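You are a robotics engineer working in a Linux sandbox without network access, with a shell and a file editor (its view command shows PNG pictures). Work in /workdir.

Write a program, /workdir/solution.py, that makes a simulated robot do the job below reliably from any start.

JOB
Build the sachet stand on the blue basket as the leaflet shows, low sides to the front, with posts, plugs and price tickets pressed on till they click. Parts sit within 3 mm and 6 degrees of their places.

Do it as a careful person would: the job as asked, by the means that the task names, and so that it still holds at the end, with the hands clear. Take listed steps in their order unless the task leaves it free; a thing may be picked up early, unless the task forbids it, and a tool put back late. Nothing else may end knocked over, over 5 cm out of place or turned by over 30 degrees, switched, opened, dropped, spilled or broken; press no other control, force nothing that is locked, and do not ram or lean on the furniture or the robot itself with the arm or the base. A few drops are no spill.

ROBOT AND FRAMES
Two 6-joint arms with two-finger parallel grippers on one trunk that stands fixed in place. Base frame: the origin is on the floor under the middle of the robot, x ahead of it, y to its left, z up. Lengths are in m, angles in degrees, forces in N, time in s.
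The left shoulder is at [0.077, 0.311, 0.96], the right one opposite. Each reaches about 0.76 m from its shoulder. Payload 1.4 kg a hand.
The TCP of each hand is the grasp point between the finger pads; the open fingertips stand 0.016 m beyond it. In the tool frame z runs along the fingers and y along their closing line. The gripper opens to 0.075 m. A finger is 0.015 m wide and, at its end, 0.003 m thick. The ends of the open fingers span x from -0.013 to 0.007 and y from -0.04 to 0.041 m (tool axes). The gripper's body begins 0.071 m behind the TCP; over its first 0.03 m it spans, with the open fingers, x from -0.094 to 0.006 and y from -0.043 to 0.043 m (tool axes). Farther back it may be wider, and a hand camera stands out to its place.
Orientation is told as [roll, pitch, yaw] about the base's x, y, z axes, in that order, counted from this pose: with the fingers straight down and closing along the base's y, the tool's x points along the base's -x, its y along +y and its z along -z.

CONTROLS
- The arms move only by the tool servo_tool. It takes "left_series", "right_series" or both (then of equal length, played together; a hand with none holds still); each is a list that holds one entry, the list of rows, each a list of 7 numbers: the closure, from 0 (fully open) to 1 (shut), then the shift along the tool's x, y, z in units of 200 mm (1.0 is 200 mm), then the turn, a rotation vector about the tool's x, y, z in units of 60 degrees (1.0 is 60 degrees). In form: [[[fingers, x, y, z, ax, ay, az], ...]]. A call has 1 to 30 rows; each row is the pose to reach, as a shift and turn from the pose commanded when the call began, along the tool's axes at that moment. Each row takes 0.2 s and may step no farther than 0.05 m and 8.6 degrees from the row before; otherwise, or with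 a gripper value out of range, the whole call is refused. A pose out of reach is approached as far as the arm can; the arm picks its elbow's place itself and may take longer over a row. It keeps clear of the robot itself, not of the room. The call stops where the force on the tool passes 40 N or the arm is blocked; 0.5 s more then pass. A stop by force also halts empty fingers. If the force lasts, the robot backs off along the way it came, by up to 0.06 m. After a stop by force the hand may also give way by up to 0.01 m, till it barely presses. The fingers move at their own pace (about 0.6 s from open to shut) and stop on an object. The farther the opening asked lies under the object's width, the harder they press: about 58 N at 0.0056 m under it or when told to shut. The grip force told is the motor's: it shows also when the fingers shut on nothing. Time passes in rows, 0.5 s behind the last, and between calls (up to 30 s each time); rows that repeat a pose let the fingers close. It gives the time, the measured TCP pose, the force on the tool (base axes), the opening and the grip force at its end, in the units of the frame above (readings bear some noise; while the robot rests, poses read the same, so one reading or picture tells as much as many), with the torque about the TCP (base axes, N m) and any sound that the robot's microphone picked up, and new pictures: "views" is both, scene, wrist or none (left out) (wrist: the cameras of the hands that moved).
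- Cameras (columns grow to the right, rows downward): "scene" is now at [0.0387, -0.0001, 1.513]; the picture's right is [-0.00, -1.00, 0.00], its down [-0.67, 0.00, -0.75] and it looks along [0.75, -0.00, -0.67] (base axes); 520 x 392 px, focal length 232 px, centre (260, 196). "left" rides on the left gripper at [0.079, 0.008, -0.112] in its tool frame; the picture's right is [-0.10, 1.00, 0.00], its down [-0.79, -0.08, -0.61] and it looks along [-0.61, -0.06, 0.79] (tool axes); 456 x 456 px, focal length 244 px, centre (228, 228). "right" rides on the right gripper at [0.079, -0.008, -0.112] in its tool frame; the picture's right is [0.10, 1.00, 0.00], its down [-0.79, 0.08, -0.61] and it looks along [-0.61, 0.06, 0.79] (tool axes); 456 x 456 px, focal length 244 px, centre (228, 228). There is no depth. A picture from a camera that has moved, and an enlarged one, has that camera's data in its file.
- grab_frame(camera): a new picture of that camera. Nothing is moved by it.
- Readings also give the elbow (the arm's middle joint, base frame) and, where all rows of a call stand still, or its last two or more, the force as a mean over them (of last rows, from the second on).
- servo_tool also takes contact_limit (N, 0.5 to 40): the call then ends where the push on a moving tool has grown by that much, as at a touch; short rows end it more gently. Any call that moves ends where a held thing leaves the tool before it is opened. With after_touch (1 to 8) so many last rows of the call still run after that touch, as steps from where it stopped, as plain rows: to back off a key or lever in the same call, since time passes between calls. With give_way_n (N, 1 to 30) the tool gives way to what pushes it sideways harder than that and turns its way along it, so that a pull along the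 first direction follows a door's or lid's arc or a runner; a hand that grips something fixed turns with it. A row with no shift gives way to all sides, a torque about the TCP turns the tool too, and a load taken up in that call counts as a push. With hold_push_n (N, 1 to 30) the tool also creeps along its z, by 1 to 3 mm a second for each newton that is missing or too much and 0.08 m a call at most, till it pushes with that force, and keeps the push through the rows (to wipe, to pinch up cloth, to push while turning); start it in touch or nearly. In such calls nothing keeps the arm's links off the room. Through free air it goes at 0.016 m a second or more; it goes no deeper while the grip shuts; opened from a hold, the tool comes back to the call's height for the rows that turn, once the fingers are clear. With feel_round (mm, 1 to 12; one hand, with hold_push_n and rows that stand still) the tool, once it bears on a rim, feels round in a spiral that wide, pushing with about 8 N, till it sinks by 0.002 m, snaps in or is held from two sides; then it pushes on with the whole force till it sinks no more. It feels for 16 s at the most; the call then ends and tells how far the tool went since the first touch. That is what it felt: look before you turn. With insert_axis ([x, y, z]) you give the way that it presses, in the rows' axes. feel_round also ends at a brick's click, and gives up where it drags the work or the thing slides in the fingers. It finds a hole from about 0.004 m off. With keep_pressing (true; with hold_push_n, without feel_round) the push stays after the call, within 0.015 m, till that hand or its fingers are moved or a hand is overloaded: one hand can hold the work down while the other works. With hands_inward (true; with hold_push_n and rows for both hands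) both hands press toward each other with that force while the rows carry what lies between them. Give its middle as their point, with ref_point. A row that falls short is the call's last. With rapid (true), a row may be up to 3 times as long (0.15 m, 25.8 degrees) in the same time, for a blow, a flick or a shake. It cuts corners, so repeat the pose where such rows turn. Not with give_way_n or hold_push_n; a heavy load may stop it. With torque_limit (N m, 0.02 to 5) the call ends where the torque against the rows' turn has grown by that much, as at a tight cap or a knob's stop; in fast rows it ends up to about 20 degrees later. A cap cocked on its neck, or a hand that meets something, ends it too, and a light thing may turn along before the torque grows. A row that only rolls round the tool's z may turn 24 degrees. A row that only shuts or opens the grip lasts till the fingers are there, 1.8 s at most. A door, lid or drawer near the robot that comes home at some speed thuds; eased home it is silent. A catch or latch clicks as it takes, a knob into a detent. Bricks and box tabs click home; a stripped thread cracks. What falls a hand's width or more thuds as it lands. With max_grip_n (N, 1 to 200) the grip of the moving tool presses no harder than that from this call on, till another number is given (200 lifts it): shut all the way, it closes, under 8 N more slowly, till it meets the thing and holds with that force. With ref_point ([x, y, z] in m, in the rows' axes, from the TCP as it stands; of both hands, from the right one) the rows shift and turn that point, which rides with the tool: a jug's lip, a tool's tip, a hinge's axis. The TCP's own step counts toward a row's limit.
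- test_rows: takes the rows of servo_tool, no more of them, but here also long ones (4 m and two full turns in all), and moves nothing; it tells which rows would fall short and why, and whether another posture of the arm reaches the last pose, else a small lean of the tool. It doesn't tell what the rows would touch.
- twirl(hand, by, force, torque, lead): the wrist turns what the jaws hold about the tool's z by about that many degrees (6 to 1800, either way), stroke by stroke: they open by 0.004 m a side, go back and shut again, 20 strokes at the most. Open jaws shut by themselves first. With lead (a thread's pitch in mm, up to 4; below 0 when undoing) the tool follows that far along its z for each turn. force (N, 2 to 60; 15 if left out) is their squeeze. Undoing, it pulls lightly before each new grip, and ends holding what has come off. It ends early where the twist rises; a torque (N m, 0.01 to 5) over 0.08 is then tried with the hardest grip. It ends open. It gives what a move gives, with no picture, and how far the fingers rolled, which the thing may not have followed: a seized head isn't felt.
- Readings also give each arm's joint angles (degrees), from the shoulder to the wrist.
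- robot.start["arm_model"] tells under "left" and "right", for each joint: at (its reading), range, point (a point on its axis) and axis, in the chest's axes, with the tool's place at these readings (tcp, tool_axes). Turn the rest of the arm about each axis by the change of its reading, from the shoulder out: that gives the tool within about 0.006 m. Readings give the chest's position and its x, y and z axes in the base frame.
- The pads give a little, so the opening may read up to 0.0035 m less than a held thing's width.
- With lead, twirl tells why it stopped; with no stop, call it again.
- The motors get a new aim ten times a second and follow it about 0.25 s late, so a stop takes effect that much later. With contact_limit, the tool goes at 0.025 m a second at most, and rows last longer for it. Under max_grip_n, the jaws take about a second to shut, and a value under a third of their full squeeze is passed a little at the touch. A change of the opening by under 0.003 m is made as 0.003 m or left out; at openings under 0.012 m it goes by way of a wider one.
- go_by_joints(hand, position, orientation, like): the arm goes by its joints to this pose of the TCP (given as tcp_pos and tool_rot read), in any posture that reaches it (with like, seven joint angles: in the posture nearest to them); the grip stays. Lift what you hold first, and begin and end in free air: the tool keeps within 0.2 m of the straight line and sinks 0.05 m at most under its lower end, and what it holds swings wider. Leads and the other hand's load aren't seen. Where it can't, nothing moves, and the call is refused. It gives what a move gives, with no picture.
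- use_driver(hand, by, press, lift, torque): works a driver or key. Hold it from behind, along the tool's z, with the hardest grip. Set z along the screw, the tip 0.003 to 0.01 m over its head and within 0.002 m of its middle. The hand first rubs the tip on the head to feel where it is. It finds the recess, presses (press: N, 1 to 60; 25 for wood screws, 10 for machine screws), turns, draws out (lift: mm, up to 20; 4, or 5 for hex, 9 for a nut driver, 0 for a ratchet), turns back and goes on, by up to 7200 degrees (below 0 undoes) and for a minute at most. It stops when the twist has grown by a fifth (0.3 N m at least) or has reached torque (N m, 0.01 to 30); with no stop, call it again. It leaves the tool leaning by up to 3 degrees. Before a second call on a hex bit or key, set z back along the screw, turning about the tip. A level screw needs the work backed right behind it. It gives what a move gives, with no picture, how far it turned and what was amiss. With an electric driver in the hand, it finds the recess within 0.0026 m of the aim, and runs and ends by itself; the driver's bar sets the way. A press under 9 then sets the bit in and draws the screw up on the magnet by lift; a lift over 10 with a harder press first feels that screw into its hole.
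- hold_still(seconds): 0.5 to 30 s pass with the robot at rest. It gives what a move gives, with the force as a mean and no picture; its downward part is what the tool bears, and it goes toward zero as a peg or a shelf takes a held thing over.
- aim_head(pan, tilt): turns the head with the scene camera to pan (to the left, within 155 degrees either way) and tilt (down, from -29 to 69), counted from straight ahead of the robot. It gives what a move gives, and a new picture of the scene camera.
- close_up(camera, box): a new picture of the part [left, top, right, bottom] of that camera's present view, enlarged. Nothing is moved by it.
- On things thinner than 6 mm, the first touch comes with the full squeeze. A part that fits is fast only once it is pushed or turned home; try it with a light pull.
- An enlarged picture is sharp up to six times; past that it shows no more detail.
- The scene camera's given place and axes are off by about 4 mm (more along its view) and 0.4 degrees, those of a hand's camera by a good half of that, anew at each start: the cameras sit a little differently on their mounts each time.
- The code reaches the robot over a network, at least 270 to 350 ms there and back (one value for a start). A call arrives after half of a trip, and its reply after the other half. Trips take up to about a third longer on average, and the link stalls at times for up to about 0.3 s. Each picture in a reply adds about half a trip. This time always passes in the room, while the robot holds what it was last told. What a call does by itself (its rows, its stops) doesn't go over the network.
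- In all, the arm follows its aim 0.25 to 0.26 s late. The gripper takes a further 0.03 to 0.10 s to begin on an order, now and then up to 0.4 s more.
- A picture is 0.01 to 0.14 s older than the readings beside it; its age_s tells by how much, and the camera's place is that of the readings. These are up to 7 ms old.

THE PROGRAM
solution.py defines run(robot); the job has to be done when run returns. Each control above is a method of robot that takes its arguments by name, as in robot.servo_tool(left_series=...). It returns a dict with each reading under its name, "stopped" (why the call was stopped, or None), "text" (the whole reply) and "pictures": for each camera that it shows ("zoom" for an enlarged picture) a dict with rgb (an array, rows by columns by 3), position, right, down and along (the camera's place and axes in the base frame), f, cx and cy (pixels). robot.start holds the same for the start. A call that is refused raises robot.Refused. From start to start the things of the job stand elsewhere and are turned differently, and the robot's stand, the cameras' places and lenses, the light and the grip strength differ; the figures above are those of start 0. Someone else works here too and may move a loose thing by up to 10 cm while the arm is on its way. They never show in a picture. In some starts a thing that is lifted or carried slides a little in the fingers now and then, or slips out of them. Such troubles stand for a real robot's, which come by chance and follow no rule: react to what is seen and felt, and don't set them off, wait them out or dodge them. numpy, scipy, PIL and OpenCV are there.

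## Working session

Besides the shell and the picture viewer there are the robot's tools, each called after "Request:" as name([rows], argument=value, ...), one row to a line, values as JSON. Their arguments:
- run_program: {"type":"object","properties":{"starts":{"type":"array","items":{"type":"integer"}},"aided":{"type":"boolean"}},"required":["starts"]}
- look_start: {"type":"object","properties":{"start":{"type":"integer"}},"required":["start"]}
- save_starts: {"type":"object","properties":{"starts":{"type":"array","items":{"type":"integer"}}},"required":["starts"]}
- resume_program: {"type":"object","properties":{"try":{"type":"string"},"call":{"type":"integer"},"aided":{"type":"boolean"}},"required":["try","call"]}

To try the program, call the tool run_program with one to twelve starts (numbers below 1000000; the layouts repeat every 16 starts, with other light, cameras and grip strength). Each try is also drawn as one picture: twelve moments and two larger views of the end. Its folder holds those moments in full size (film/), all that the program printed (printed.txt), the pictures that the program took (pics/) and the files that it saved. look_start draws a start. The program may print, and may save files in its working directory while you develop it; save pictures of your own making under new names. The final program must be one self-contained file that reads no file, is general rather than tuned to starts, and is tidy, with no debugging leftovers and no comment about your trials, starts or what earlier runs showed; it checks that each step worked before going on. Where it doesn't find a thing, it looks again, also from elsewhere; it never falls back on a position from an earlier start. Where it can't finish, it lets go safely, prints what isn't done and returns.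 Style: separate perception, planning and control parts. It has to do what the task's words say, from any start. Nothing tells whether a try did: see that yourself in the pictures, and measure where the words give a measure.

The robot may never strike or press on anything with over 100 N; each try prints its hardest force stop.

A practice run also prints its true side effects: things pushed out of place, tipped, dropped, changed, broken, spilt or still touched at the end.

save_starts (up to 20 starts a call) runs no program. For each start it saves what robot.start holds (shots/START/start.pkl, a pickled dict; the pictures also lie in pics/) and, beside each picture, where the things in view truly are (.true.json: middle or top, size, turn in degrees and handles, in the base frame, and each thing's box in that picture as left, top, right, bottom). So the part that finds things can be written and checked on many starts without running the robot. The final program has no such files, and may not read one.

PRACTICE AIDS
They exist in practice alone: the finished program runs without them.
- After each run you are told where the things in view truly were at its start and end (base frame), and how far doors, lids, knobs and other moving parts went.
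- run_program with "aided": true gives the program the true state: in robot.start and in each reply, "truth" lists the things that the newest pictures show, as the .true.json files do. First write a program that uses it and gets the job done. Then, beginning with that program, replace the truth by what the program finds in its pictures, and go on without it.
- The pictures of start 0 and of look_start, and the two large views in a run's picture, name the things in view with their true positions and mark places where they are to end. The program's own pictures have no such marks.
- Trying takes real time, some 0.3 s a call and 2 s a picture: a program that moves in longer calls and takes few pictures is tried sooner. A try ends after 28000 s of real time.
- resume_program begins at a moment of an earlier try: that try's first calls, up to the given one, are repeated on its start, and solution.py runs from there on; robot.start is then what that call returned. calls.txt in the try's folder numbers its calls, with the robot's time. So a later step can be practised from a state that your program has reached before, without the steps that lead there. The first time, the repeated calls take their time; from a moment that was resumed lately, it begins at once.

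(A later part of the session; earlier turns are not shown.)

View /tmp/m.png

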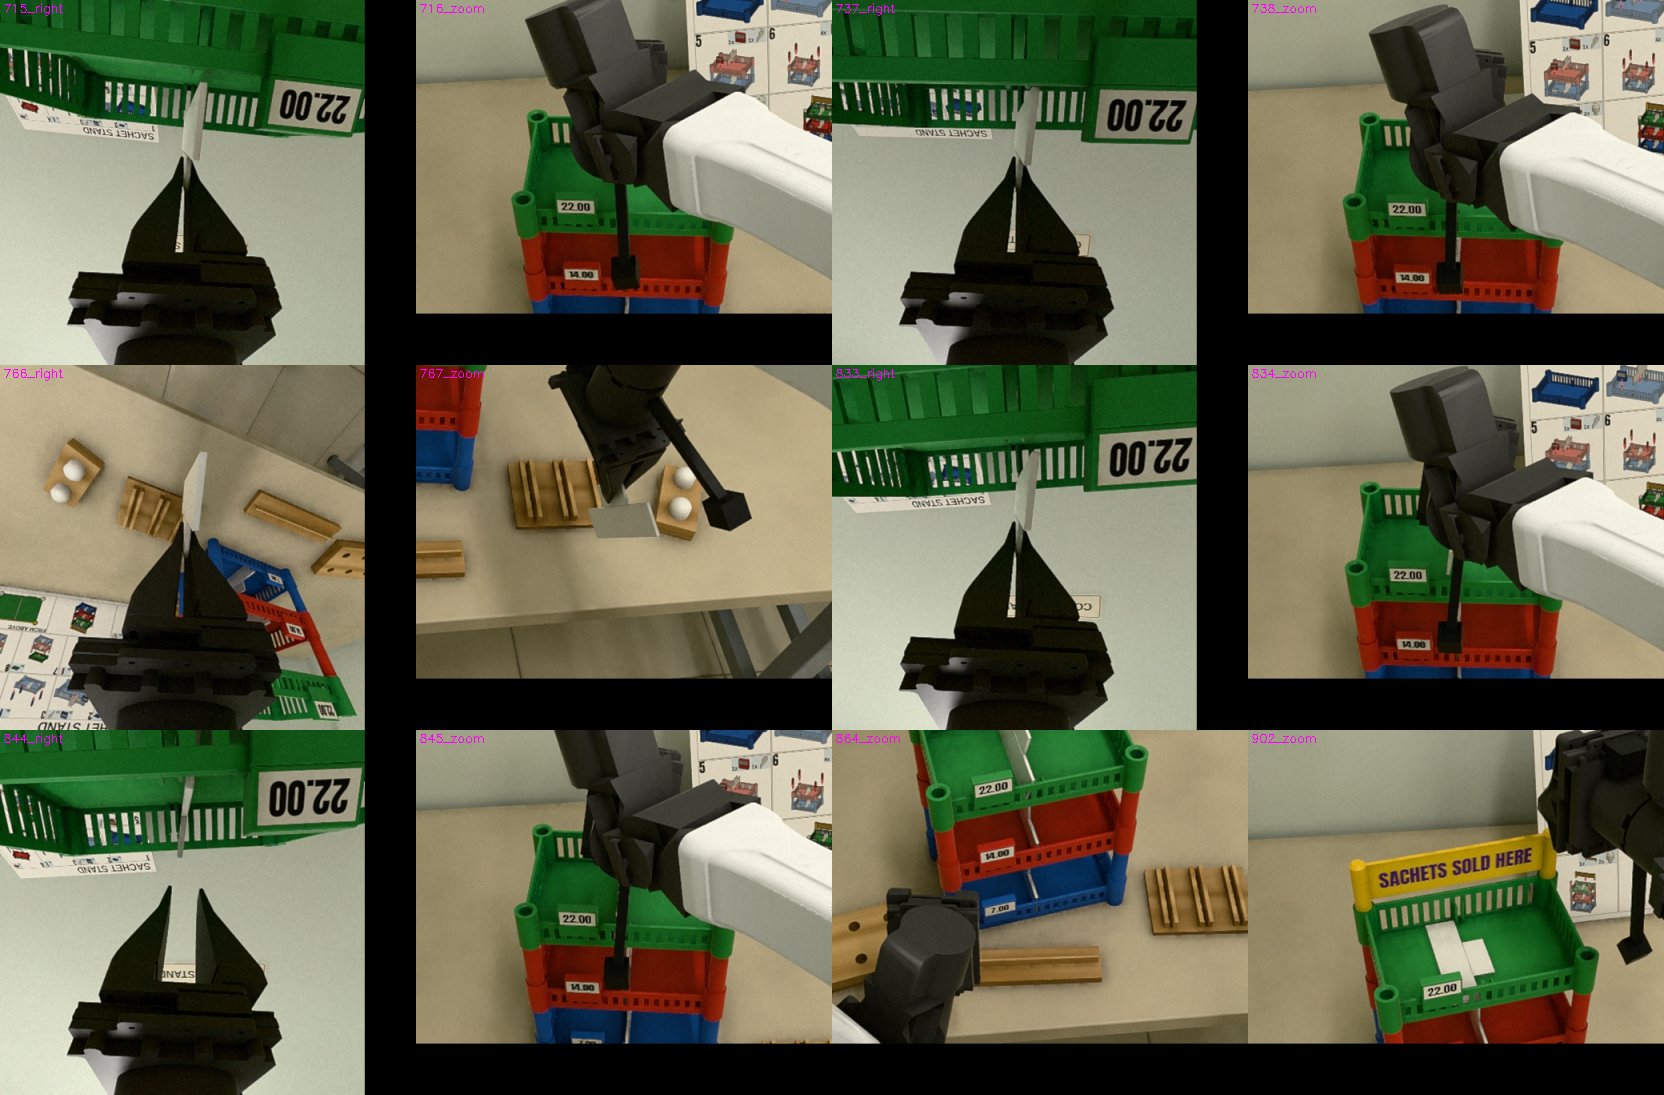

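```bash
cd /workdir && cat > /tmp/c.py <<'E'
import cv2,numpy as np
P='runs/031_start76/pics/'
def crop(n,x0,y0,w,h,k):
    im=cv2.imread(P+n+'.png')[y0:y0+h,x0:x0+w]
    im=(255*(im/255.)**0.6).astype(np.uint8)
    im=cv2.resize(im,(w*k,h*k),interpolation=cv2.INTER_CUBIC); cv2.putText(im,n,(3,14),0,0.5,(255,0,255),1); return im
a=np.hstack([crop(n,175,50,130,160,4) for n in ('715_right','833_right','844_right')])
b=np.hstack([crop('864_zoom',180,0,130,160,4),crop('902_zoom',230,220,130,160,4),crop('773_right',175,50,130,160,4)])
cv2.imwrite('/tmp/m.png',np.vstack([a,b]))
E
./py /tmp/c.py
```

```text
(no output)
```

View /tmp/m.png

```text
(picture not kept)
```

```bash
cd /workdir && cat src/20_perception.py
```

```text
# ======================================================================================
# Perception: the models' edges are matched with the edges in the pictures.
# ======================================================================================

COLOURS = ("blue", "red", "green", "yellow", "wood", "dark", "white", "plain")
BLUE, RED, GREEN, YELLOW, WOOD, DARK, WHITE, PLAIN = range(8)
TABLE_RGB = np.array([150.0, 137.0, 108.0])


def ramp(value, low, high):
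    return np.clip((value - low) / (high - low), 0, 1)


def colour_fits(rgb):
    """How well white-balanced colours fit each of COLOURS, from 0 to 1, along a new first axis."""
    total = rgb.sum(-1)
    r, g, b = np.moveaxis(rgb, -1, 0) / (total + 20)
    brightest = rgb.max(-1)
    blue = ramp(b - r, 0.10, 0.25)
    red = ramp(r - g, 0.22, 0.38)
    green = ramp(g - np.maximum(r, b), 0.08, 0.20)
    warm = ramp(r - g, 0.03, 0.07) * (1 - red)
    wood = ramp(r - b, 0.17, 0.25) * warm * ramp(brightest, 30, 45)
    yellow = np.maximum(ramp(g - b, 0.27, 0.35) * ramp(brightest, 55, 85), ramp((g - b) * total, 70, 90)) * warm
    grey = 1 - np.maximum.reduce([blue, red, green, ramp(r - b, 0.24, 0.36) * warm])
    dark = ramp(brightest, 75, 45) * grey
    white = ramp(r - b, 0.24, 0.15) * ramp(brightest, 50, 75) * grey
    plain = ramp(brightest, 35, 55) * grey
    return np.array([blue, red, green, yellow, wood, dark, white, plain], np.float32)


def camera_pose(picture):
    axes = np.column_stack([picture["right"], picture["down"], picture["along"]])
    return pose(Rotation.from_matrix(axes).as_matrix(), picture["position"])


def passing(eye, rays, centre, radius):
    """Indices of the rays that pass through a ball."""
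    offset = centre - eye
    clear = offset @ offset - radius ** 2
    return np.flatnonzero(rays @ offset > (np.sqrt(clear) if clear > 0 else -np.inf))


class View:
    """A picture and the frame of the camera that took it."""

    def __init__(self, picture, camera, gain):
        self.rgb = (np.asarray(picture["rgb"]) * gain).astype(np.float32)
        self.camera, self.f = camera, picture["f"]
        self.centre = np.array([picture["cx"], picture["cy"]]) - 0.5
        self.size = np.array(self.rgb.shape[1::-1])
        self._maps = {}

    def project(self, points):
        local = apply(inv(self.camera.world), points)
        depth = local[..., 2]
        return self.centre + self.f * local[..., :2] / np.maximum(depth, 1e-3)[..., None], depth

    def rays(self, pixels):
        local = np.c_[(pixels - self.centre) / self.f, np.ones(len(pixels))]
        return unit(local) @ self.camera.world[:3, :3].T

    def shows(self, pixels, border=0):
        return np.all((pixels >= border) & (pixels <= self.size - 1 - border), axis=-1)

    def share_shown(self, body):
        pixels, depth = self.project(apply(body.world, body.skin[::3]))
        return np.mean(self.shows(pixels) & (depth > 0.02))

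    def sample(self, pixels):
        return cv2.remap(self.rgb, pixels.astype(np.float32), None, cv2.INTER_CUBIC, borderMode=cv2.BORDER_REPLICATE)

    def lookup(self, colours, pixels, blur):
        """Blurred fit of the given colours at the given pixels."""
        if 0 not in self._maps:
            self._maps[0] = colour_fits(cv2.GaussianBlur(self.rgb, (0, 0), 0.6))
        if blur not in self._maps:
            self._maps[blur] = np.array([cv2.GaussianBlur(m, (0, 0), blur) for m in self._maps[0]])
        at = np.clip(pixels + 0.5, 0, self.size - 1).astype(np.int32)
        return self._maps[blur][colours, at[..., 1], at[..., 0]]

    def cast(self, pixels, scene, shrink=0.0):
        """What the models put at these pixels: range, colour, normal and whether it is traced."""
        rays, eye = self.rays(pixels), self.camera.world[:3, 3]
        reach, colours = np.full(len(rays), np.inf), np.full(len(rays), PLAIN)
        normals, traced = np.zeros_like(rays), np.ones(len(rays), bool)
        for body in scene:
            T = body.world
            start, local = (eye - T[:3, 3]) @ T[:3, :3], rays @ T[:3, :3]
            if not len(passing(start, local, *body.ball)):
                continue
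            for solid in body.solids:
                near = passing(start, local, *solid.ball)
                if len(near):
                    found, normal = solid.hit(start, local[near], shrink)
                    closer = found < reach[near]
                    near = near[closer]
                    reach[near], normals[near] = found[closer], normal[closer] @ T[:3, :3].T
                    colours[near], traced[near] = COLOURS.index(solid.colour), solid.traced
        return reach, colours, normals, traced


class Edges:
    """The edge points of one body that a view should show, with what lies on their two sides."""

    def __init__(self, view, body, scene, spacing=6.0):
        self.view, self.body = view, body
        T, eye = body.world, view.camera.world[:3, 3]
        start = apply(inv(T), eye)
        points, tangents = _joined([
            s.outline(start, spacing * np.linalg.norm(s.ball[0] - start) / view.f) for s in body.solids if s.traced])
        pixels, depth = view.project(apply(T, points))
        keep = np.flatnonzero(view.shows(pixels, 4) & (depth > 0.025))
        reach = view.cast(pixels[keep], scene, 0.05 * MM)[0]
        keep = keep[reach > np.linalg.norm(points[keep] - start, axis=1)]
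        points, pixels = points[keep], pixels[keep]
        along = unit(view.project(apply(T, points + 1e-5 * tangents[keep]))[0] - pixels)
        across = along[:, ::-1] * [1, -1]
        probes = pixels + np.array([-2.2, -0.15, 0.15, 2.2])[:, None, None] * across
        reach, colours, normals, traced = (
            a.reshape(4, len(pixels), *a.shape[1:]) for a in view.cast(probes.reshape(-1, 2), scene))
        rise = normals[2, :, 2] - normals[1, :, 2]
        clean = (colours[0] == colours[1]) & (colours[2] == colours[3])
        clean &= ~((colours == DARK) & ~traced).any(0)
        shaded = (np.abs(rise) > 0.6) & (normals[1:3, :, 2].max(0) > 0.6) & traced.all(0) & (colours[1] != DARK)
        shaded &= (np.abs(normals[0, :, 2] - normals[1, :, 2]) + np.abs(normals[3, :, 2] - normals[2, :, 2])) < 0.2
        keep = clean & ((colours[1] != colours[2]) | shaded)
        self.points, self.pixels, self.across = points[keep], pixels[keep], across[keep]
        self.sides, self.solid_sides, self.rise = colours[1:3, keep], traced[1:3, keep], np.sign(rise[keep])
        self.shaded = self.sides[0] == self.sides[1]

    def __len__(self):
        return len(self.points)

    def motion(self, frames):
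        """Pixel motion (n, 2, 6 per frame) as each frame moves along and about its own axes."""
        camera = self.view.camera
        points = apply(self.body.world, self.points)
        x, y, z = apply(inv(camera.world), points).T
        one, zero = np.ones_like(x), np.zeros_like(x)
        lens = np.array([[one, zero, -x / z], [zero, one, -y / z]]) * self.view.f / z
        lens = lens.transpose(2, 0, 1) @ camera.world[:3, :3].T
        blocks = []
        for frame in frames:
            T = frame.world
            shift = (self.body.rides_on(frame) - camera.rides_on(frame)) * lens @ T[:3, :3]
            blocks += [shift, np.cross(apply(inv(T), points)[:, None], shift)]
        return np.concatenate(blocks, axis=2)

    def candidates(self, span, count=5):
        """Offsets across each edge point at which the picture has a fitting edge, and their merit."""
        steps = np.arange(-np.ceil(span) - 5, np.ceil(span) + 5.1, 0.5)
        line = self.pixels[:, None] + steps[:, None] * self.across[:, None]
        along = self.across[:, None, ::-1] * [1, -1]
        profile = sum(self.view.sample(line + k * along) for k in (-1, 0, 1)) / 3
        profile = cv2.GaussianBlur(np.maximum(profile, 0), (7, 1), 1.1)
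        slope = np.gradient(profile, axis=1) * 2
        strength = np.linalg.norm(slope, axis=2)
        merit = self._colouring(colour_fits(profile))
        merit[self.shaded] *= 0.6 * (slope[self.shaded].sum(2) * self.rise[self.shaded, None] > 0)
        peak = (strength > np.roll(strength, 1, axis=1)) & (strength >= np.roll(strength, -1, axis=1))
        merit *= peak * ramp(strength, 2.0, 9.0) * (np.abs(steps) <= span + 1)
        merit *= strength / (cv2.dilate(strength, np.ones((1, 11), np.uint8)) + 1e-6)
        best = np.clip(np.argsort(-merit, axis=1)[:, :count], 1, len(steps) - 2)
        before, at, after = (np.take_along_axis(strength, best + k, 1) for k in (-1, 0, 1))
        fine = np.clip(0.25 * (after - before) / np.maximum(2 * at - before - after, 1e-6), -0.25, 0.25)
        return steps[best] + fine, np.take_along_axis(merit, best, 1)

    def _colouring(self, fits):
        """How well the colours 2 to 4 pixels before and behind each step suit the edge."""
        rows, key = np.arange(len(self)), self.sides.min(0)
        first, second = (np.maximum(fits[colours, rows], fits[PLAIN] * ~solid[:, None])
                         for colours, solid in zip(self.sides, self.solid_sides))
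        keyed = fits[key, rows] * np.where(key == self.sides[0], 1, -1)[:, None]

        def beside(values, side):
            return np.max([np.roll(values, side * k, axis=1) for k in (4, 6, 8)], axis=0)

        sides = beside(first, 1) * beside(second, -1)
        step = ramp(beside(keyed, 1) + beside(-keyed, -1), 0.15, 0.7)
        coloured = ~self.shaded & (key < WHITE) & (self.sides.max(0) != WOOD)
        return np.where(coloured[:, None], step * (0.3 + 0.7 * sides), sides)


class Fit:
    """Moves frames so that the bodies' edges lie on those in the views.

    `loose` maps each frame that may move to the covariance of its present pose. Afterwards
    `covariance` holds what is left of it, and `support` tells how well a body was seen.
    """

    def __init__(self, views, bodies, scene, loose):
        self.views, self.bodies, self.scene, self.loose = views, bodies, scene, loose
        self.frames = list(loose)
        self.anchors = [frame.local.copy() for frame in self.frames]
        self.prior = np.zeros((6 * len(loose),) * 2)
        for k, covariance in enumerate(loose.values()):
            self.prior[6 * k:6 * k + 6, 6 * k:6 * k + 6] = covariance
        self.posterior = self.prior
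        self.matches = []

    def run(self, search=True):
        if search:
            self.search()
        for span in (9.0, 4.0, 2.5):
            self.refine(span)
        return self

    def covariance(self, frame):
        k = 6 * self.frames.index(frame)
        return self.posterior[k:k + 6, k:k + 6]

    def support(self, *bodies):
        """The share of the bodies' expected edge points that were found, and how many were expected."""
        found = np.concatenate([[]] + [hits[~e.shaded] for e, hits in self.matches if not bodies or e.body in bodies])
        return found.sum() / max(len(found), 1), len(found)

    def confirms(self, least):
        share, expected = self.support()
        return share > least and expected > 40

    def doubts(self, *bodies):
        share, expected = self.support(*bodies)
        return (0.72 - share) * expected > 3

    def misses(self, *bodies, least=0.58):
        """Whether the views speak against the bodies being where they are thought to be."""
        share, expected = self.support(*bodies)
        return (least - share) * expected > 12

    def or_wider(self, loose, margin, *bodies):
        """Fits again with more freedom. That fit is kept and returned if it suits the bodies better by a margin."""
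        found = [frame.local for frame in self.frames]
        share, expected = self.support(*bodies)
        margin += 4 / max(expected, 1)
        if share + margin > 1:
            return self
        self.undo()
        wider = Fit(self.views, self.bodies, self.scene, self.loose | loose).run().run()
        if wider.support(*bodies)[0] > share + margin and np.prod(wider.support(*bodies)) > share * expected:
            return wider
        for frame, local in zip(self.frames, found):
            frame.local = local
        return self

    def undo(self):
        for frame, anchor in zip(self.frames, self.anchors):
            frame.local = anchor.copy()

    def _edges(self, spacing):
        found = [Edges(view, body, self.scene, spacing)
                 for view in self.views for body in self.bodies if view.share_shown(body)]
        return [edges for edges in found if len(edges)]

    def _offset(self):
        return np.concatenate([to_vector(inv(a) @ f.local) for a, f in zip(self.anchors, self.frames)])

    def _move(self, change):
        for frame, v in zip(self.frames, change.reshape(-1, 6)):
            frame.local = frame.local @ from_vector(v)

    def search(self, trials=900):
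        """Coarse alignment: random poses are scored by the colours on both sides of the edges."""
        random = np.random.default_rng(0)
        groups = [(e, np.flatnonzero((e.sides[0] != e.sides[1]) & (e.sides.min(0) < WHITE))) for e in self._edges(8.0)]
        thin = 1 + sum(len(rows) for _, rows in groups) // 300
        groups = [(e, rows[::thin], e.motion(self.frames)[rows[::thin]]) for e, rows in groups if len(rows)]
        if not groups:
            return
        root = np.linalg.cholesky(self.prior)
        motion = np.concatenate([m for _, _, m in groups]).reshape(-1, len(root)) @ root
        _, gains, modes = np.linalg.svd(motion / np.sqrt(len(motion) / 2), full_matrices=False)
        gains, modes = gains[gains > 1.5], modes[gains > 1.5] @ root.T
        if not len(gains):
            return
        cloud = random.normal(size=(3 * trials, len(gains))) * random.uniform(0.3, 1.5, (3 * trials, 1))
        for blur in (8, 4, 4, 2, 2)[0 if gains[0] > 12 else 2:]:
            score, count = 0.0, 0
            for edges, rows, moves in groups:
                at = edges.pixels[rows] + np.tensordot(cloud, moves @ modes.T, (1, 2))
                key = edges.sides[:, rows].min(0)
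                out = edges.across[rows] * np.where(key == edges.sides[0, rows], blur, -blur)[:, None]
                score = score + (edges.view.lookup(key, at - out, blur) - edges.view.lookup(key, at + out, blur)).sum(1)
                count += len(rows)
            best = cloud[np.argsort(0.002 * (cloud ** 2).sum(1) - score / count)[:trials // 30]]
            jitter = random.normal(size=(trials, len(gains))) * np.minimum(0.45 * blur / gains, 0.5)
            cloud = np.vstack([best, np.repeat(best, 30, axis=0) + jitter])
        self._move(best[0] @ modes)

    def refine(self, span):
        """Robust least squares on the edges found within `span` pixels."""
        groups = self._edges(6.0)
        self.matches = []
        if not groups:
            return
        offsets, merit = (np.vstack(column) for column in zip(*(e.candidates(span) for e in groups)))
        J = np.vstack([np.einsum("ni,nij->nj", e.across, e.motion(self.frames)) for e in groups])
        floor = np.concatenate([
            np.hypot(0.45, 0.12 * MM * e.view.f / e.view.project(apply(e.body.world, e.points))[1]) for e in groups])
        stiffness, offset = np.linalg.inv(self.prior), self._offset()
        change = np.zeros(len(offset))
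        for width in np.geomspace(span / 2, 0.3, 12):
            sigma = np.hypot(width, floor)
            miss = (offsets - (J @ change)[:, None]) / sigma[:, None]
            belief = merit * np.exp(-0.5 * miss ** 2)
            total = belief.sum(1)
            weight = total / (total + 0.15) / (2 * sigma) ** 2
            wanted = (belief * offsets).sum(1) / (total + 1e-12)
            information = J.T @ (weight[:, None] * J) + stiffness
            change = np.linalg.solve(information, J.T @ (weight * wanted) - stiffness @ offset)
        self._move(change)
        self.posterior = np.linalg.inv(information)
        hits = ((np.abs(miss) < 2.2) & (merit > 0.08)).any(1)
        self.matches = list(zip(groups, np.split(hits, np.cumsum([len(e) for e in groups])[:-1])))
```

```bash
cd /workdir && cat src/25_eyes.py
```

```text
def likely_places(view, thing, bodies, known):
    """Vacant places on the table at which a thing's colours fit the view, the best first."""
    grid = np.mgrid[0.34:0.96:0.01, -0.62:0.62:0.01].reshape(2, -1).T
    grid = np.c_[grid, np.full(len(grid), TABLE_Z + 12 * MM)]
    pixels = view.project(grid)[0]
    amount = view.lookup(COLOURS.index(thing.colour), pixels, 8) * view.shows(pixels)
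    amount *= np.isinf(view.cast(pixels, known)[0])
    shifts = np.c_[np.mgrid[-48:49:4, -60:61:4].reshape(2, -1).T * MM, np.zeros(25 * 31)]
    yaws = range(-90, 90, 12) if thing.kind == "plug rack" else range(-50, 51, 10)
    found = []
    while amount.max() > 0.2 and len(found) < 10 * len(yaws):
        seed = grid[amount.argmax()]
        amount[np.linalg.norm(grid - seed, axis=1) < 0.07] = 0
        moves = view.project(seed + shifts)[0] - view.project(seed)[0]
        vacant = clearance(seed + shifts, known) > 10 * MM
        for yaw in yaws:
            thing.put(on_table(*seed[:2], yaw))
            outline = view.project(np.vstack([apply(body.world, body.corners) for body in bodies]))[0]
            (left, top), (right, bottom) = outline.min(0) - 6, outline.max(0) + 6
            window = np.mgrid[left:right:34j, top:bottom:22j].reshape(2, -1).T
            colours = view.cast(window, bodies)[1]
            overlaps = [np.zeros(len(moves))]
            for colour in np.unique(colours[colours < WHITE]):
                seen = view.lookup(colour, window + moves[:, None], 1)
                shared = seen @ (colours == colour)
                overlaps.append(shared / (seen.sum(1) + np.sum(colours == colour) - shared))
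            score = np.mean(overlaps, axis=0) * vacant
            found.append((score.max(), *(seed + shifts[score.argmax()])[:2], yaw))
    return [on_table(*place[1:]) for place in sorted(found, reverse=True)[:4]]


def white_balance(picture, camera, scene):
    """Gains that give the bare table in a picture its known colour."""
    view = View(picture, camera, 1.0)
    grid = np.mgrid[0.42:0.8:0.01, -0.5:0.5:0.01].reshape(2, -1).T
    pixels, depth = view.project(np.c_[grid, np.full(len(grid), TABLE_Z)])
    pixels = pixels[view.shows(pixels) & (depth > 0.05)]
    rgb = view.sample(pixels[None, np.isinf(view.cast(pixels, scene)[0])])[0]
    rgb = rgb[np.argsort(rgb.min(1))[int(0.45 * len(rgb)):int(0.9 * len(rgb))]]
    gain = TABLE_RGB / np.median(rgb, axis=0)
    return gain / np.sqrt(gain.mean())


def read_pose(reply, side):
    rotation = Rotation.from_euler("xyz", reply[side + "_tool_rot"], degrees=True).as_matrix()
    return pose(rotation @ FINGERS_DOWN, reply[side + "_tcp_pos"])


class Hand(Frame):
    """Where a hand truly is: its joint angles, corrected by a Kalman filter that learns from pictures.

    The filter's state holds an offset and a slope for each joint, a small motion of the whole arm
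    about the middle of the table and a small motion of the tool.
    """

    SIGMA = np.r_[np.full(6, 2.5 * DEG), np.full(6, 0.006), np.sqrt(np.diag(spread([15, 5, 4], [0.4, 0.8, 0.1]))),
                  np.sqrt(np.diag(spread(1.5, 0.2)))]
    WANDER = np.array([0.2, 0.25, 0.3, 0.4, 0.4, 0.4]) * DEG
    MIDDLE = np.array([0, 40, 80, 20, 0, 0]) * DEG
    PIVOT = on_table(0.6, 0, 0)

    def __init__(self, side, reply):
        super().__init__(side, palm())
        self.side = side
        mount = inv(read_pose(reply, side)) @ camera_pose(reply["pictures"][side])
        self.camera = Frame("camera", camera_case(), mount, self)
        self.fingers = [Frame("finger", finger(k), parent=self) for k in both(1)]
        self.links = [Frame("link", solids) for solids in arm_links()]
        self.bodies = [self, self.camera, *self.fingers, *self.links]
        self.grip = Frame("grip", parent=self)
        self.gain = np.ones(3)
        self.q = self.seen_at = inverse(side, read_pose(reply, side))
        self.width = reply[side + "_grip_width"]
        self.covariance = np.diag(self.SIGMA ** 2)
        self._believe(np.zeros(24))
        self.learn(spread(9, 3.5))

    def pose_at(self, q):
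        return self.base @ forward(self.side, q + self._errors(q)) @ self.tool

    def links_at(self, q):
        return [self.base @ T for T in chain(self.side, q + self._errors(q))[1:4]]

    def joints_for(self, T):
        """The joint angles at which the hand truly has this pose."""
        true = inverse(self.side, inv(self.base) @ T @ inv(self.tool))
        return true - self._errors(true - self._errors(true))

    def moved(self, q, width):
        self.q, self.width, self.local = q, width, self.pose_at(q)
        for link, T in zip(self.links, self.links_at(q)):
            link.local = T
        for jaw, k in zip(self.fingers, both(1)):
            jaw.local = pose(None, (0, k * width / 2, 0))

    @contextlib.contextmanager
    def imagined(self):
        """Lets a plan move the hand in thought."""
        q, width = self.q, self.width
        yield
        self.moved(q, width)

    def doubt(self):
        """Covariance of the present pose; it grows with the way gone since the last look."""
        way = np.linalg.norm(self.q - self.seen_at) / (40 * DEG)
        self.covariance[:6, :6] += np.diag(self.WANDER ** 2) * np.clip(way, 0.1, 1.0)
        self.seen_at = self.q
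        return self._effect() @ self.covariance @ self._effect().T

    def distrust(self):
        """Allows for the errors of a posture unlike those of the last looks."""
        self.covariance[:6, :6] += 6 * np.diag(self.WANDER ** 2)

    def learn(self, left_over):
        """Takes in the pose to which a fit has moved this frame, with its covariance."""
        seen, effect = self.local, self._effect()
        before = effect @ self.covariance @ effect.T
        gain = self.covariance @ effect.T @ np.linalg.inv(before)
        for _ in range(3):
            self._believe(self.state + gain @ to_vector(inv(self.pose_at(self.q)) @ seen))
        self.covariance -= gain @ (before - left_over) @ gain.T

    def _believe(self, state):
        self.state, self.tool = state, from_vector(state[18:])
        self.base = self.PIVOT @ from_vector(state[12:18]) @ inv(self.PIVOT)
        self.moved(self.q, self.width)

    def _errors(self, q):
        return self.state[:6] + self.state[6:12] * (q - self.MIDDLE)

    def _effect(self):
        """Motion of the hand along and about its own axes per unit of the state."""
        J, T = jacobian(self.side, self.q + self._errors(self.q)), inv(self.PIVOT) @ self.pose_at(self.q)
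        back = T[:3, :3].T
        whole = np.block([[back, back @ np.cross(np.eye(3), T[:3, 3]).T], [0 * back, back]])
        return np.c_[J, J * (self.q - self.MIDDLE), whole, np.eye(6)]


class Eyes:
    """Takes the pictures and keeps the bench and the hands in agreement with them."""

    HEAD_AIMS = ((-5, 52), (-22, 55), (12, 49))
    SETTLING = spread([1.0, 1.0, 0.05], [0.03, 0.03, 0.5])
    GRIP_PLAY = spread([1, 0.45, 1], [1, 1.3, 1])
    SLID_GRIP = spread([3.5, 0.6, 3.5], [3, 6, 3])

    def __init__(self, robot, bench, hands):
        self.robot, self.bench, self.hands = robot, bench, hands
        self.head = Frame("head")
        self.camera = Frame("scene camera", parent=self.head)
        self.camera_doubt = spread([4, 4, 7], 0.5)
        self.whole, self.gain = None, None
        self.missing = set(bench.loose())
        self.unsure = False

    def arms(self):
        return [body for hand in self.hands for body in hand.bodies]

    def known(self):
        return [thing for thing in self.bench.things if thing.root not in self.missing]

    def scene(self):
        return self.known() + self.arms()

    def aim(self, pan, tilt):
        self.whole = self.robot.aim_head(pan=pan, tilt=tilt)["pictures"]["scene"]
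        self.head.local = camera_pose(self.whole)
        self.gain = white_balance(self.whole, self.camera, self.arms())

    def scene_view(self, point, zoom):
        picture = self._close_up("scene", View(self.whole, self.camera, 1.0), point, zoom)
        self.head.local = camera_pose(picture)
        return View(picture, self.camera, self.gain)

    def hand_view(self, hand, whole=None, point=None, zoom=None):
        if whole is None:
            picture = self.robot.grab_frame(camera=hand.side)["pictures"][hand.side]
        else:
            picture = self._close_up(hand.side, whole, point, zoom)
        return View(picture, hand.camera, hand.gain)

    def still(self, hand, point, span):
        """A hand's close view of `span` metres round a point, which stays valid when the hand moves on."""
        whole = self.hand_view(hand)
        self.look(hand, [whole])
        view = self.hand_view(hand, whole, point, max(whole.size[0] / whole.f * whole.project(point)[1] / span, 1))
        view.camera = Frame("camera", local=hand.camera.world)
        return view

    def _close_up(self, camera, whole, point, zoom):
        half = whole.size / zoom / 2
        centre = np.clip(whole.project(np.asarray(point))[0], half, whole.size - half)
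        window = np.round(np.r_[centre - half, centre + half]).astype(int).tolist()
        return self.robot.close_up(camera=camera, box=window)["pictures"]["zoom"]

    def survey(self):
        """Finds the baskets and racks with the head's camera, turning the head for those that it misses."""
        self.missing, self.unsure = set(self.bench.loose()), False
        sought = [thing for thing in self.bench.bases if thing in self.missing]
        for pan, tilt in self.HEAD_AIMS:
            self.aim(pan, tilt)
            overview, views = self.scene_view((0.62, 0.009 * pan, TABLE_Z), 410 / self.whole["f"]), []
            for anew, thing in itertools.product((False, True), sought):
                if thing in self.missing and self._find(thing, overview, views, anew):
                    self.missing.remove(thing)
            found = [thing for thing in sought if thing not in self.missing]
            loose = {thing: spread([5, 5, 0], [0, 0, 2]) for thing in found}
            Fit(views, self.known(), self.scene(), {self.camera: self.camera_doubt, **loose}).run(False)
            self.camera_doubt = spread(0.3, 0.03)
            for thing in found:
                thing.doubt = self.SETTLING
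            if found == sought:
                break
        if (pan, tilt) != self.HEAD_AIMS[0]:
            self.aim(*self.HEAD_AIMS[0])

    def _find(self, thing, overview, views, anew):
        """Looks for a thing where it was last seen or, `anew`, wherever its colours show."""
        bodies, was = self.bench.group(thing), thing.world
        places = [was] if overview.share_shown(thing) and was[2, 3] else []
        best = (0.0, was)
        for place in (likely_places(overview, thing, bodies, self.scene()) if anew else []) + places:
            thing.put(place)
            if not any(view.share_shown(thing) == 1 for view in views):
                views.append(self.scene_view(place[:3, 3], 4))
            view = max(views, key=lambda v: v.share_shown(thing))
            fit = Fit([view], bodies, bodies + self.scene(), {thing: spread([6, 6, 4], [0.3, 0.3, 6])}).run()
            best = max(best, (fit.support()[0], thing.world), key=lambda sighting: sighting[0])
            if best[0] > 0.75:
                break
        if best[0] < (0.5 if anew else 0.75):
            thing.put(was)
            hidden = bool(places) and not anew and fit.support()[1] < 60 and not fit.misses()
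            return hidden
        eye, seen = self.camera.world[:3, 3], best[1][:3, 3]
        thing.put(on_table(*(eye + (seen - eye) * (eye[2] - TABLE_Z) / (eye[2] - seen[2]))[:2], yaw_of(best[1])))
        return True

    def sightings(self, part):
        """Places at which a lost part may lie, the likeliest first, each with a close view from the head."""
        scene, spots = [body for body in self.scene() if body is not part], []
        for y in (-0.36, 0, 0.36):
            spots += Patches(self.scene_view((0.58, y, TABLE_Z), 3.3), part, scene).spots(2.5 * part.ball[1])
        places = [apply(part.source.world, part.ball[0])]
        for _, place in sorted(spots, key=lambda spot: (0.1 + np.hypot(*(spot[1] - part.world[:3, 3])[:2])) / spot[0]):
            if np.linalg.norm(places - place, axis=1).min() > 25 * MM:
                places.append(place)
        return [(place, self.scene_view(place, 6)) for place in places[:4] if place[2] > TABLE_Z]

    def share_hidden(self, part):
        """How much of the table round the last known place of a part the stand hides from the head."""
        view, (middle, radius) = View(self.whole, self.camera, 1.0), part.ball
        grid = apply(part.world, middle)[:2] + np.mgrid[-1:1:7j, -1:1:15j].reshape(2, -1).T * (radius + 20 * MM)
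        pixels = view.project(np.c_[grid, np.full(len(grid), TABLE_Z)])[0]
        return np.isfinite(view.cast(pixels, self.bench.group(self.bench.stand))[0]).mean()

    def recognise(self, part, views, place):
        """Whether the views show a lost part at its source or near a place. If so, it is put there."""
        scene, was = [thing for thing in self.known() if thing is not part], (part.parent, part.local)
        part.parent, part.local = part.source.parent, part.source.local
        if not Fit(views, [part], scene + [part], {part: spread([2, 2, 1], 2)}).run().confirms(0.8):
            part.attach(None)
            if not fit_fallen(part, views, scene, place).confirms(0.68):
                part.parent, part.local = was
                return False
        part.doubt = spread(1.5, 2.5)
        self.missing.discard(part)
        return True

    def meet(self, hand):
        """First look through a hand's camera: its colours, its mount and the hand's true pose."""
        picture = self.robot.grab_frame(camera=hand.side)["pictures"][hand.side]
        hand.gain = white_balance(picture, hand.camera, self.scene())
        view = View(picture, hand.camera, hand.gain)
        doubt = hand.doubt()
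        for _ in range(3):
            fit = Fit([view], self.known(), self.scene(), {hand: doubt}).run()
            if fit.support()[0] > 0.65:
                loose = {hand: doubt, hand.camera: spread([2, 2, 3], 0.25)}
                fit = Fit([view], self.known() + hand.fingers, self.scene(), loose).run(False).run(False)
                hand.learn(fit.covariance(hand) + spread(1, 0.2))
                return True
        return False

    def look(self, hand, views, wanted=(), slack=None, search=True):
        """Fits a hand, the loose things in view and the frames in `slack`; `wanted` things have to show.

        Where the hand's picture leaves a doubt about them, the head's camera is asked too.
        A held part is taken to have slid in the fingers only where that suits the pictures much better.
        """
        shown = [thing for thing in self.known() if any(view.share_shown(thing) for view in views)]
        roots = [thing for thing in self.bench.loose() if any(body.root is thing for body in shown)]
        loose = {one: one.doubt() for one in self.hands if one is hand or any(thing.root is one for thing in wanted)}
        loose |= {hand.grip: KINDS[part.kind].creep ** 2 * self.GRIP_PLAY for part in self.bench.group(hand)}
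        loose |= {thing: thing.doubt + self.SETTLING for thing in roots} | (slack or {})
        fit = Fit(views, shown, self.scene(), loose).run(search)
        if fit.support()[0] < 0.72 or any(fit.doubts(thing) for thing in wanted):
            if search and wanted and len(views) == 1:
                fit.undo()
                return self.look(hand, [*views, self.scene_view(wanted[-1].world[:3, 3], 4.5)], wanted, slack)
            steady = {hand.grip, *roots} - {thing.root for thing in wanted}
            fit = fit.or_wider({frame: 12 * doubt for frame, doubt in loose.items() if frame not in steady}, 0.01)
        for part in self.bench.group(hand):
            fit = fit.or_wider({hand.grip: self.SLID_GRIP}, 0.13, part)
        strays = [thing for thing in roots if fit.misses(*self.bench.group(thing))]
        self.unsure |= bool(strays)
        lost = [thing for thing in wanted if fit.misses(thing) or thing.root in strays]
        if lost or fit.misses(least=0.5):
            fit.undo()
            raise Trouble(f"the {lost[0].name if lost else 'kit'} is not where it was")
        hand.learn(fit.covariance(hand))
        for thing in roots:
            thing.doubt = fit.covariance(thing)
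        return fit
```

```bash
cd /workdir && cat tools.py; cat exp/t73.py; for d in runs/02[3-9]* runs/03*; do echo -n "$(basename $d):$(ls $d/pics 2>/dev/null | wc -l) "; done
```

```text
import numpy as np, cv2, json
def loadpic(f):
    p={k:(np.array(v) if isinstance(v,list) else v) for k,v in json.load(open(f[:-4]+'.json')).items()}
    p['rgb']=cv2.imread(f)[:,:,::-1].copy(); return p
def proj(p,X):
    d=np.asarray(X)-p['position']; z=d@p['along']
    return np.stack([p['cx']+p['f']*(d@p['right'])/z,p['cy']+p['f']*(d@p['down'])/z],-1)
def ortho(p,o,ex,ey,xr,yr,s=6,grid=10,gamma=1.0):
    xs=np.arange(xr[0],xr[1],1/s); ys=np.arange(yr[1],yr[0],-1/s)
    X=np.array(o)+xs[None,:,None]*1e-3*np.array(ex)+ys[:,None,None]*1e-3*np.array(ey)
    uv=(proj(p,X)-0.5).astype(np.float32)
    im=cv2.remap(p['rgb'][:,:,::-1].copy(),uv[...,0],uv[...,1],cv2.INTER_CUBIC)
    im=(255*(im/255.)**gamma).astype(np.uint8)
    return gridon(im,xr,yr,s,grid)
def gridon(im,xr,yr,s,grid):
    g=im.copy()
    for x in np.arange(np.ceil(xr[0]/grid)*grid,xr[1],grid):
        u=int(round((x-xr[0])*s)); cv2.line(g,(u,0),(u,im.shape[0]),(255,0,255),1)
    for y in np.arange(np.ceil(yr[0]/grid)*grid,yr[1],grid):
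        v=int(round((yr[1]-y)*s)); cv2.line(g,(0,v),(im.shape[1],v),(255,0,255),1)
    im=cv2.addWeighted(im,0.7,g,0.3,0)
    for x in np.arange(np.ceil(xr[0]/grid)*grid,xr[1],grid): cv2.putText(im,'%g'%x,(int((x-xr[0])*s)+1,10),0,0.33,(255,255,255),1)
    for y in np.arange(np.ceil(yr[0]/grid)*grid,yr[1],grid): cv2.putText(im,'%g'%y,(0,int((yr[1]-y)*s)-1),0,0.33,(255,255,255),1)
    return im
def hcat(ims):
    h=max(i.shape[0] for i in ims)
    return np.hstack([np.pad(i,((0,h-i.shape[0]),(0,4),(0,0))) for i in ims])
def vcat(ims):
    w=max(i.shape[1] for i in ims)
    return np.vstack([np.pad(i,((0,4),(0,w-i.shape[1]),(0,0))) for i in ims])
import glob,types,pickle,time
def lib(*files):
    m=types.ModuleType('sol'); import sys; sys.modules['sol']=m
    for f in files or sorted(glob.glob('/workdir/src/*.py')): exec(compile(open(f).read(),f,'exec'),m.__dict__)
    return m
def overlay(S,fit,view,k=2,crop=None,gamma=0.8):
    im=(255*(np.clip(view.rgb,0,255)[:,:,::-1]/255)**gamma).astype(np.uint8)
    im=cv2.resize(im,None,fx=k,fy=k,interpolation=cv2.INTER_CUBIC)
    for e,h in fit.matches:
        if e.view is view:
            uv=(view.project(S.apply(e.body.world,e.points))[0]+0.5)*k-0.5
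            for q,ok in zip(uv,h): cv2.circle(im,(int(q[0]*16),int(q[1]*16)),16,(255,255,0) if ok else (255,0,255),-1,cv2.LINE_AA,4)
    if crop: im=im[int(crop[1]*k):int(crop[3]*k),int(crop[0]*k):int(crop[2]*k)]
    return im
"""replays the held-part looks with the present look(), carrying the in-grip pose forward"""
from off import *
steps=list(S.leaflet_steps())
ow=S.Fit.or_wider; LOG=[]
def spy(s,loose,margin,*bodies):
    run0=S.Fit.run; got=[]
    def r(f,*a): run0(f,*a); got.append((f.support(*bodies),[fr.local.copy() for fr in loose],[a for a,fr in zip(f.anchors,f.frames) if fr in loose])); return f
    S.Fit.run=r; out=ow(s,loose,margin,*bodies); S.Fit.run=run0
    if bodies: LOG.append((s.support(*bodies),got and got[-1][0],out is not s,S.to_vector(S.inv(got[-1][2][0])@got[-1][1][0])*np.repeat([1e3,57.3],3) if got else None))
    return out
S.Fit.or_wider=spy
for run in sys.argv[1:]:
    R=Run(run); rows=[]; seq={}
    for key in R.snaps:
        if key.startswith('step'): step=int(key[4:])
        if key.startswith('fit'): seq.setdefault(step,[]).append(key)
    for step,keys in seq.items():
        kind,colour,bearer,at=steps[step]; n=0; G=None; looks=[]
        if kind not in os.environ.get('KINDS',kind): continue
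        for key in keys:
            b=R.builder(key); held=b.bench.group(*b.hands)
            if not held: continue
            part=held[0]; hand,views=R.views(b,key); B=b.bench.baskets[bearer]
            if hand is not part.root: continue
            old=hand.grip.local.copy()
            if G is not None: hand.grip.local=G
            del LOG[:]; err=''
            try:
                if n==0: pass
                elif n==1: b.eyes.look(hand,views,[part],{hand.grip:(S.KINDS[kind].creep+.8)**2*S.Eyes.GRIP_PLAY})
                else: b.eyes.look(hand,views,[part,B] if len(views)>1 else [],search=n==2)
            except S.Trouble as t: err=str(t)
            G=hand.grip.local.copy(); n+=1; seat=B.world@S.shift_mm(*at)
            looks.append(dict(key=key,log=LOG[-1] if LOG else None,err=err,G=G,old=old,off=S.apply(S.inv(seat)@part.world,(0,0,.006))*1e3-(0,0,6),yaw=S.yaw_of(S.inv(seat)@part.world),nv=len(views)))
        rows.append((run,step,kind,looks))
    pickle.dump(rows,open('/tmp/t73_%s.pkl'%run,'wb'))
023_start29:602 023_start30:480 023_start31:466 023_start33:488 023_start34:464 023_start35:448 023_start36:488 023_start37:462 023_start38:476 023_start39:464 023_start40:482 023_start41:468 024_start42:576 024_start43:472 024_start44:454 024_start45:470 024_start46:474 024_start47:470 024_start49:494 024_start50:622 024_start51:444 024_start52:470 024_start56:450 024_start64:628 025_start42:232 026_start42:118 027_start160:514 027_start161:504 027_start162:518 027_start163:544 027_start164:544 027_start165:504 027_start166:522 027_start168:562 027_start169:448 027_start171:516 027_start172:514 027_start173:522 028_start53:432 028_start58:444 029_start161:246 030_start161:240 031_start65:456 031_start66:418 031_start67:414 031_start68:456 031_start69:452 031_start70:446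 031_start71:418 031_start72:570 031_start73:432 031_start74:434 031_start75:452 031_start76:480 
```

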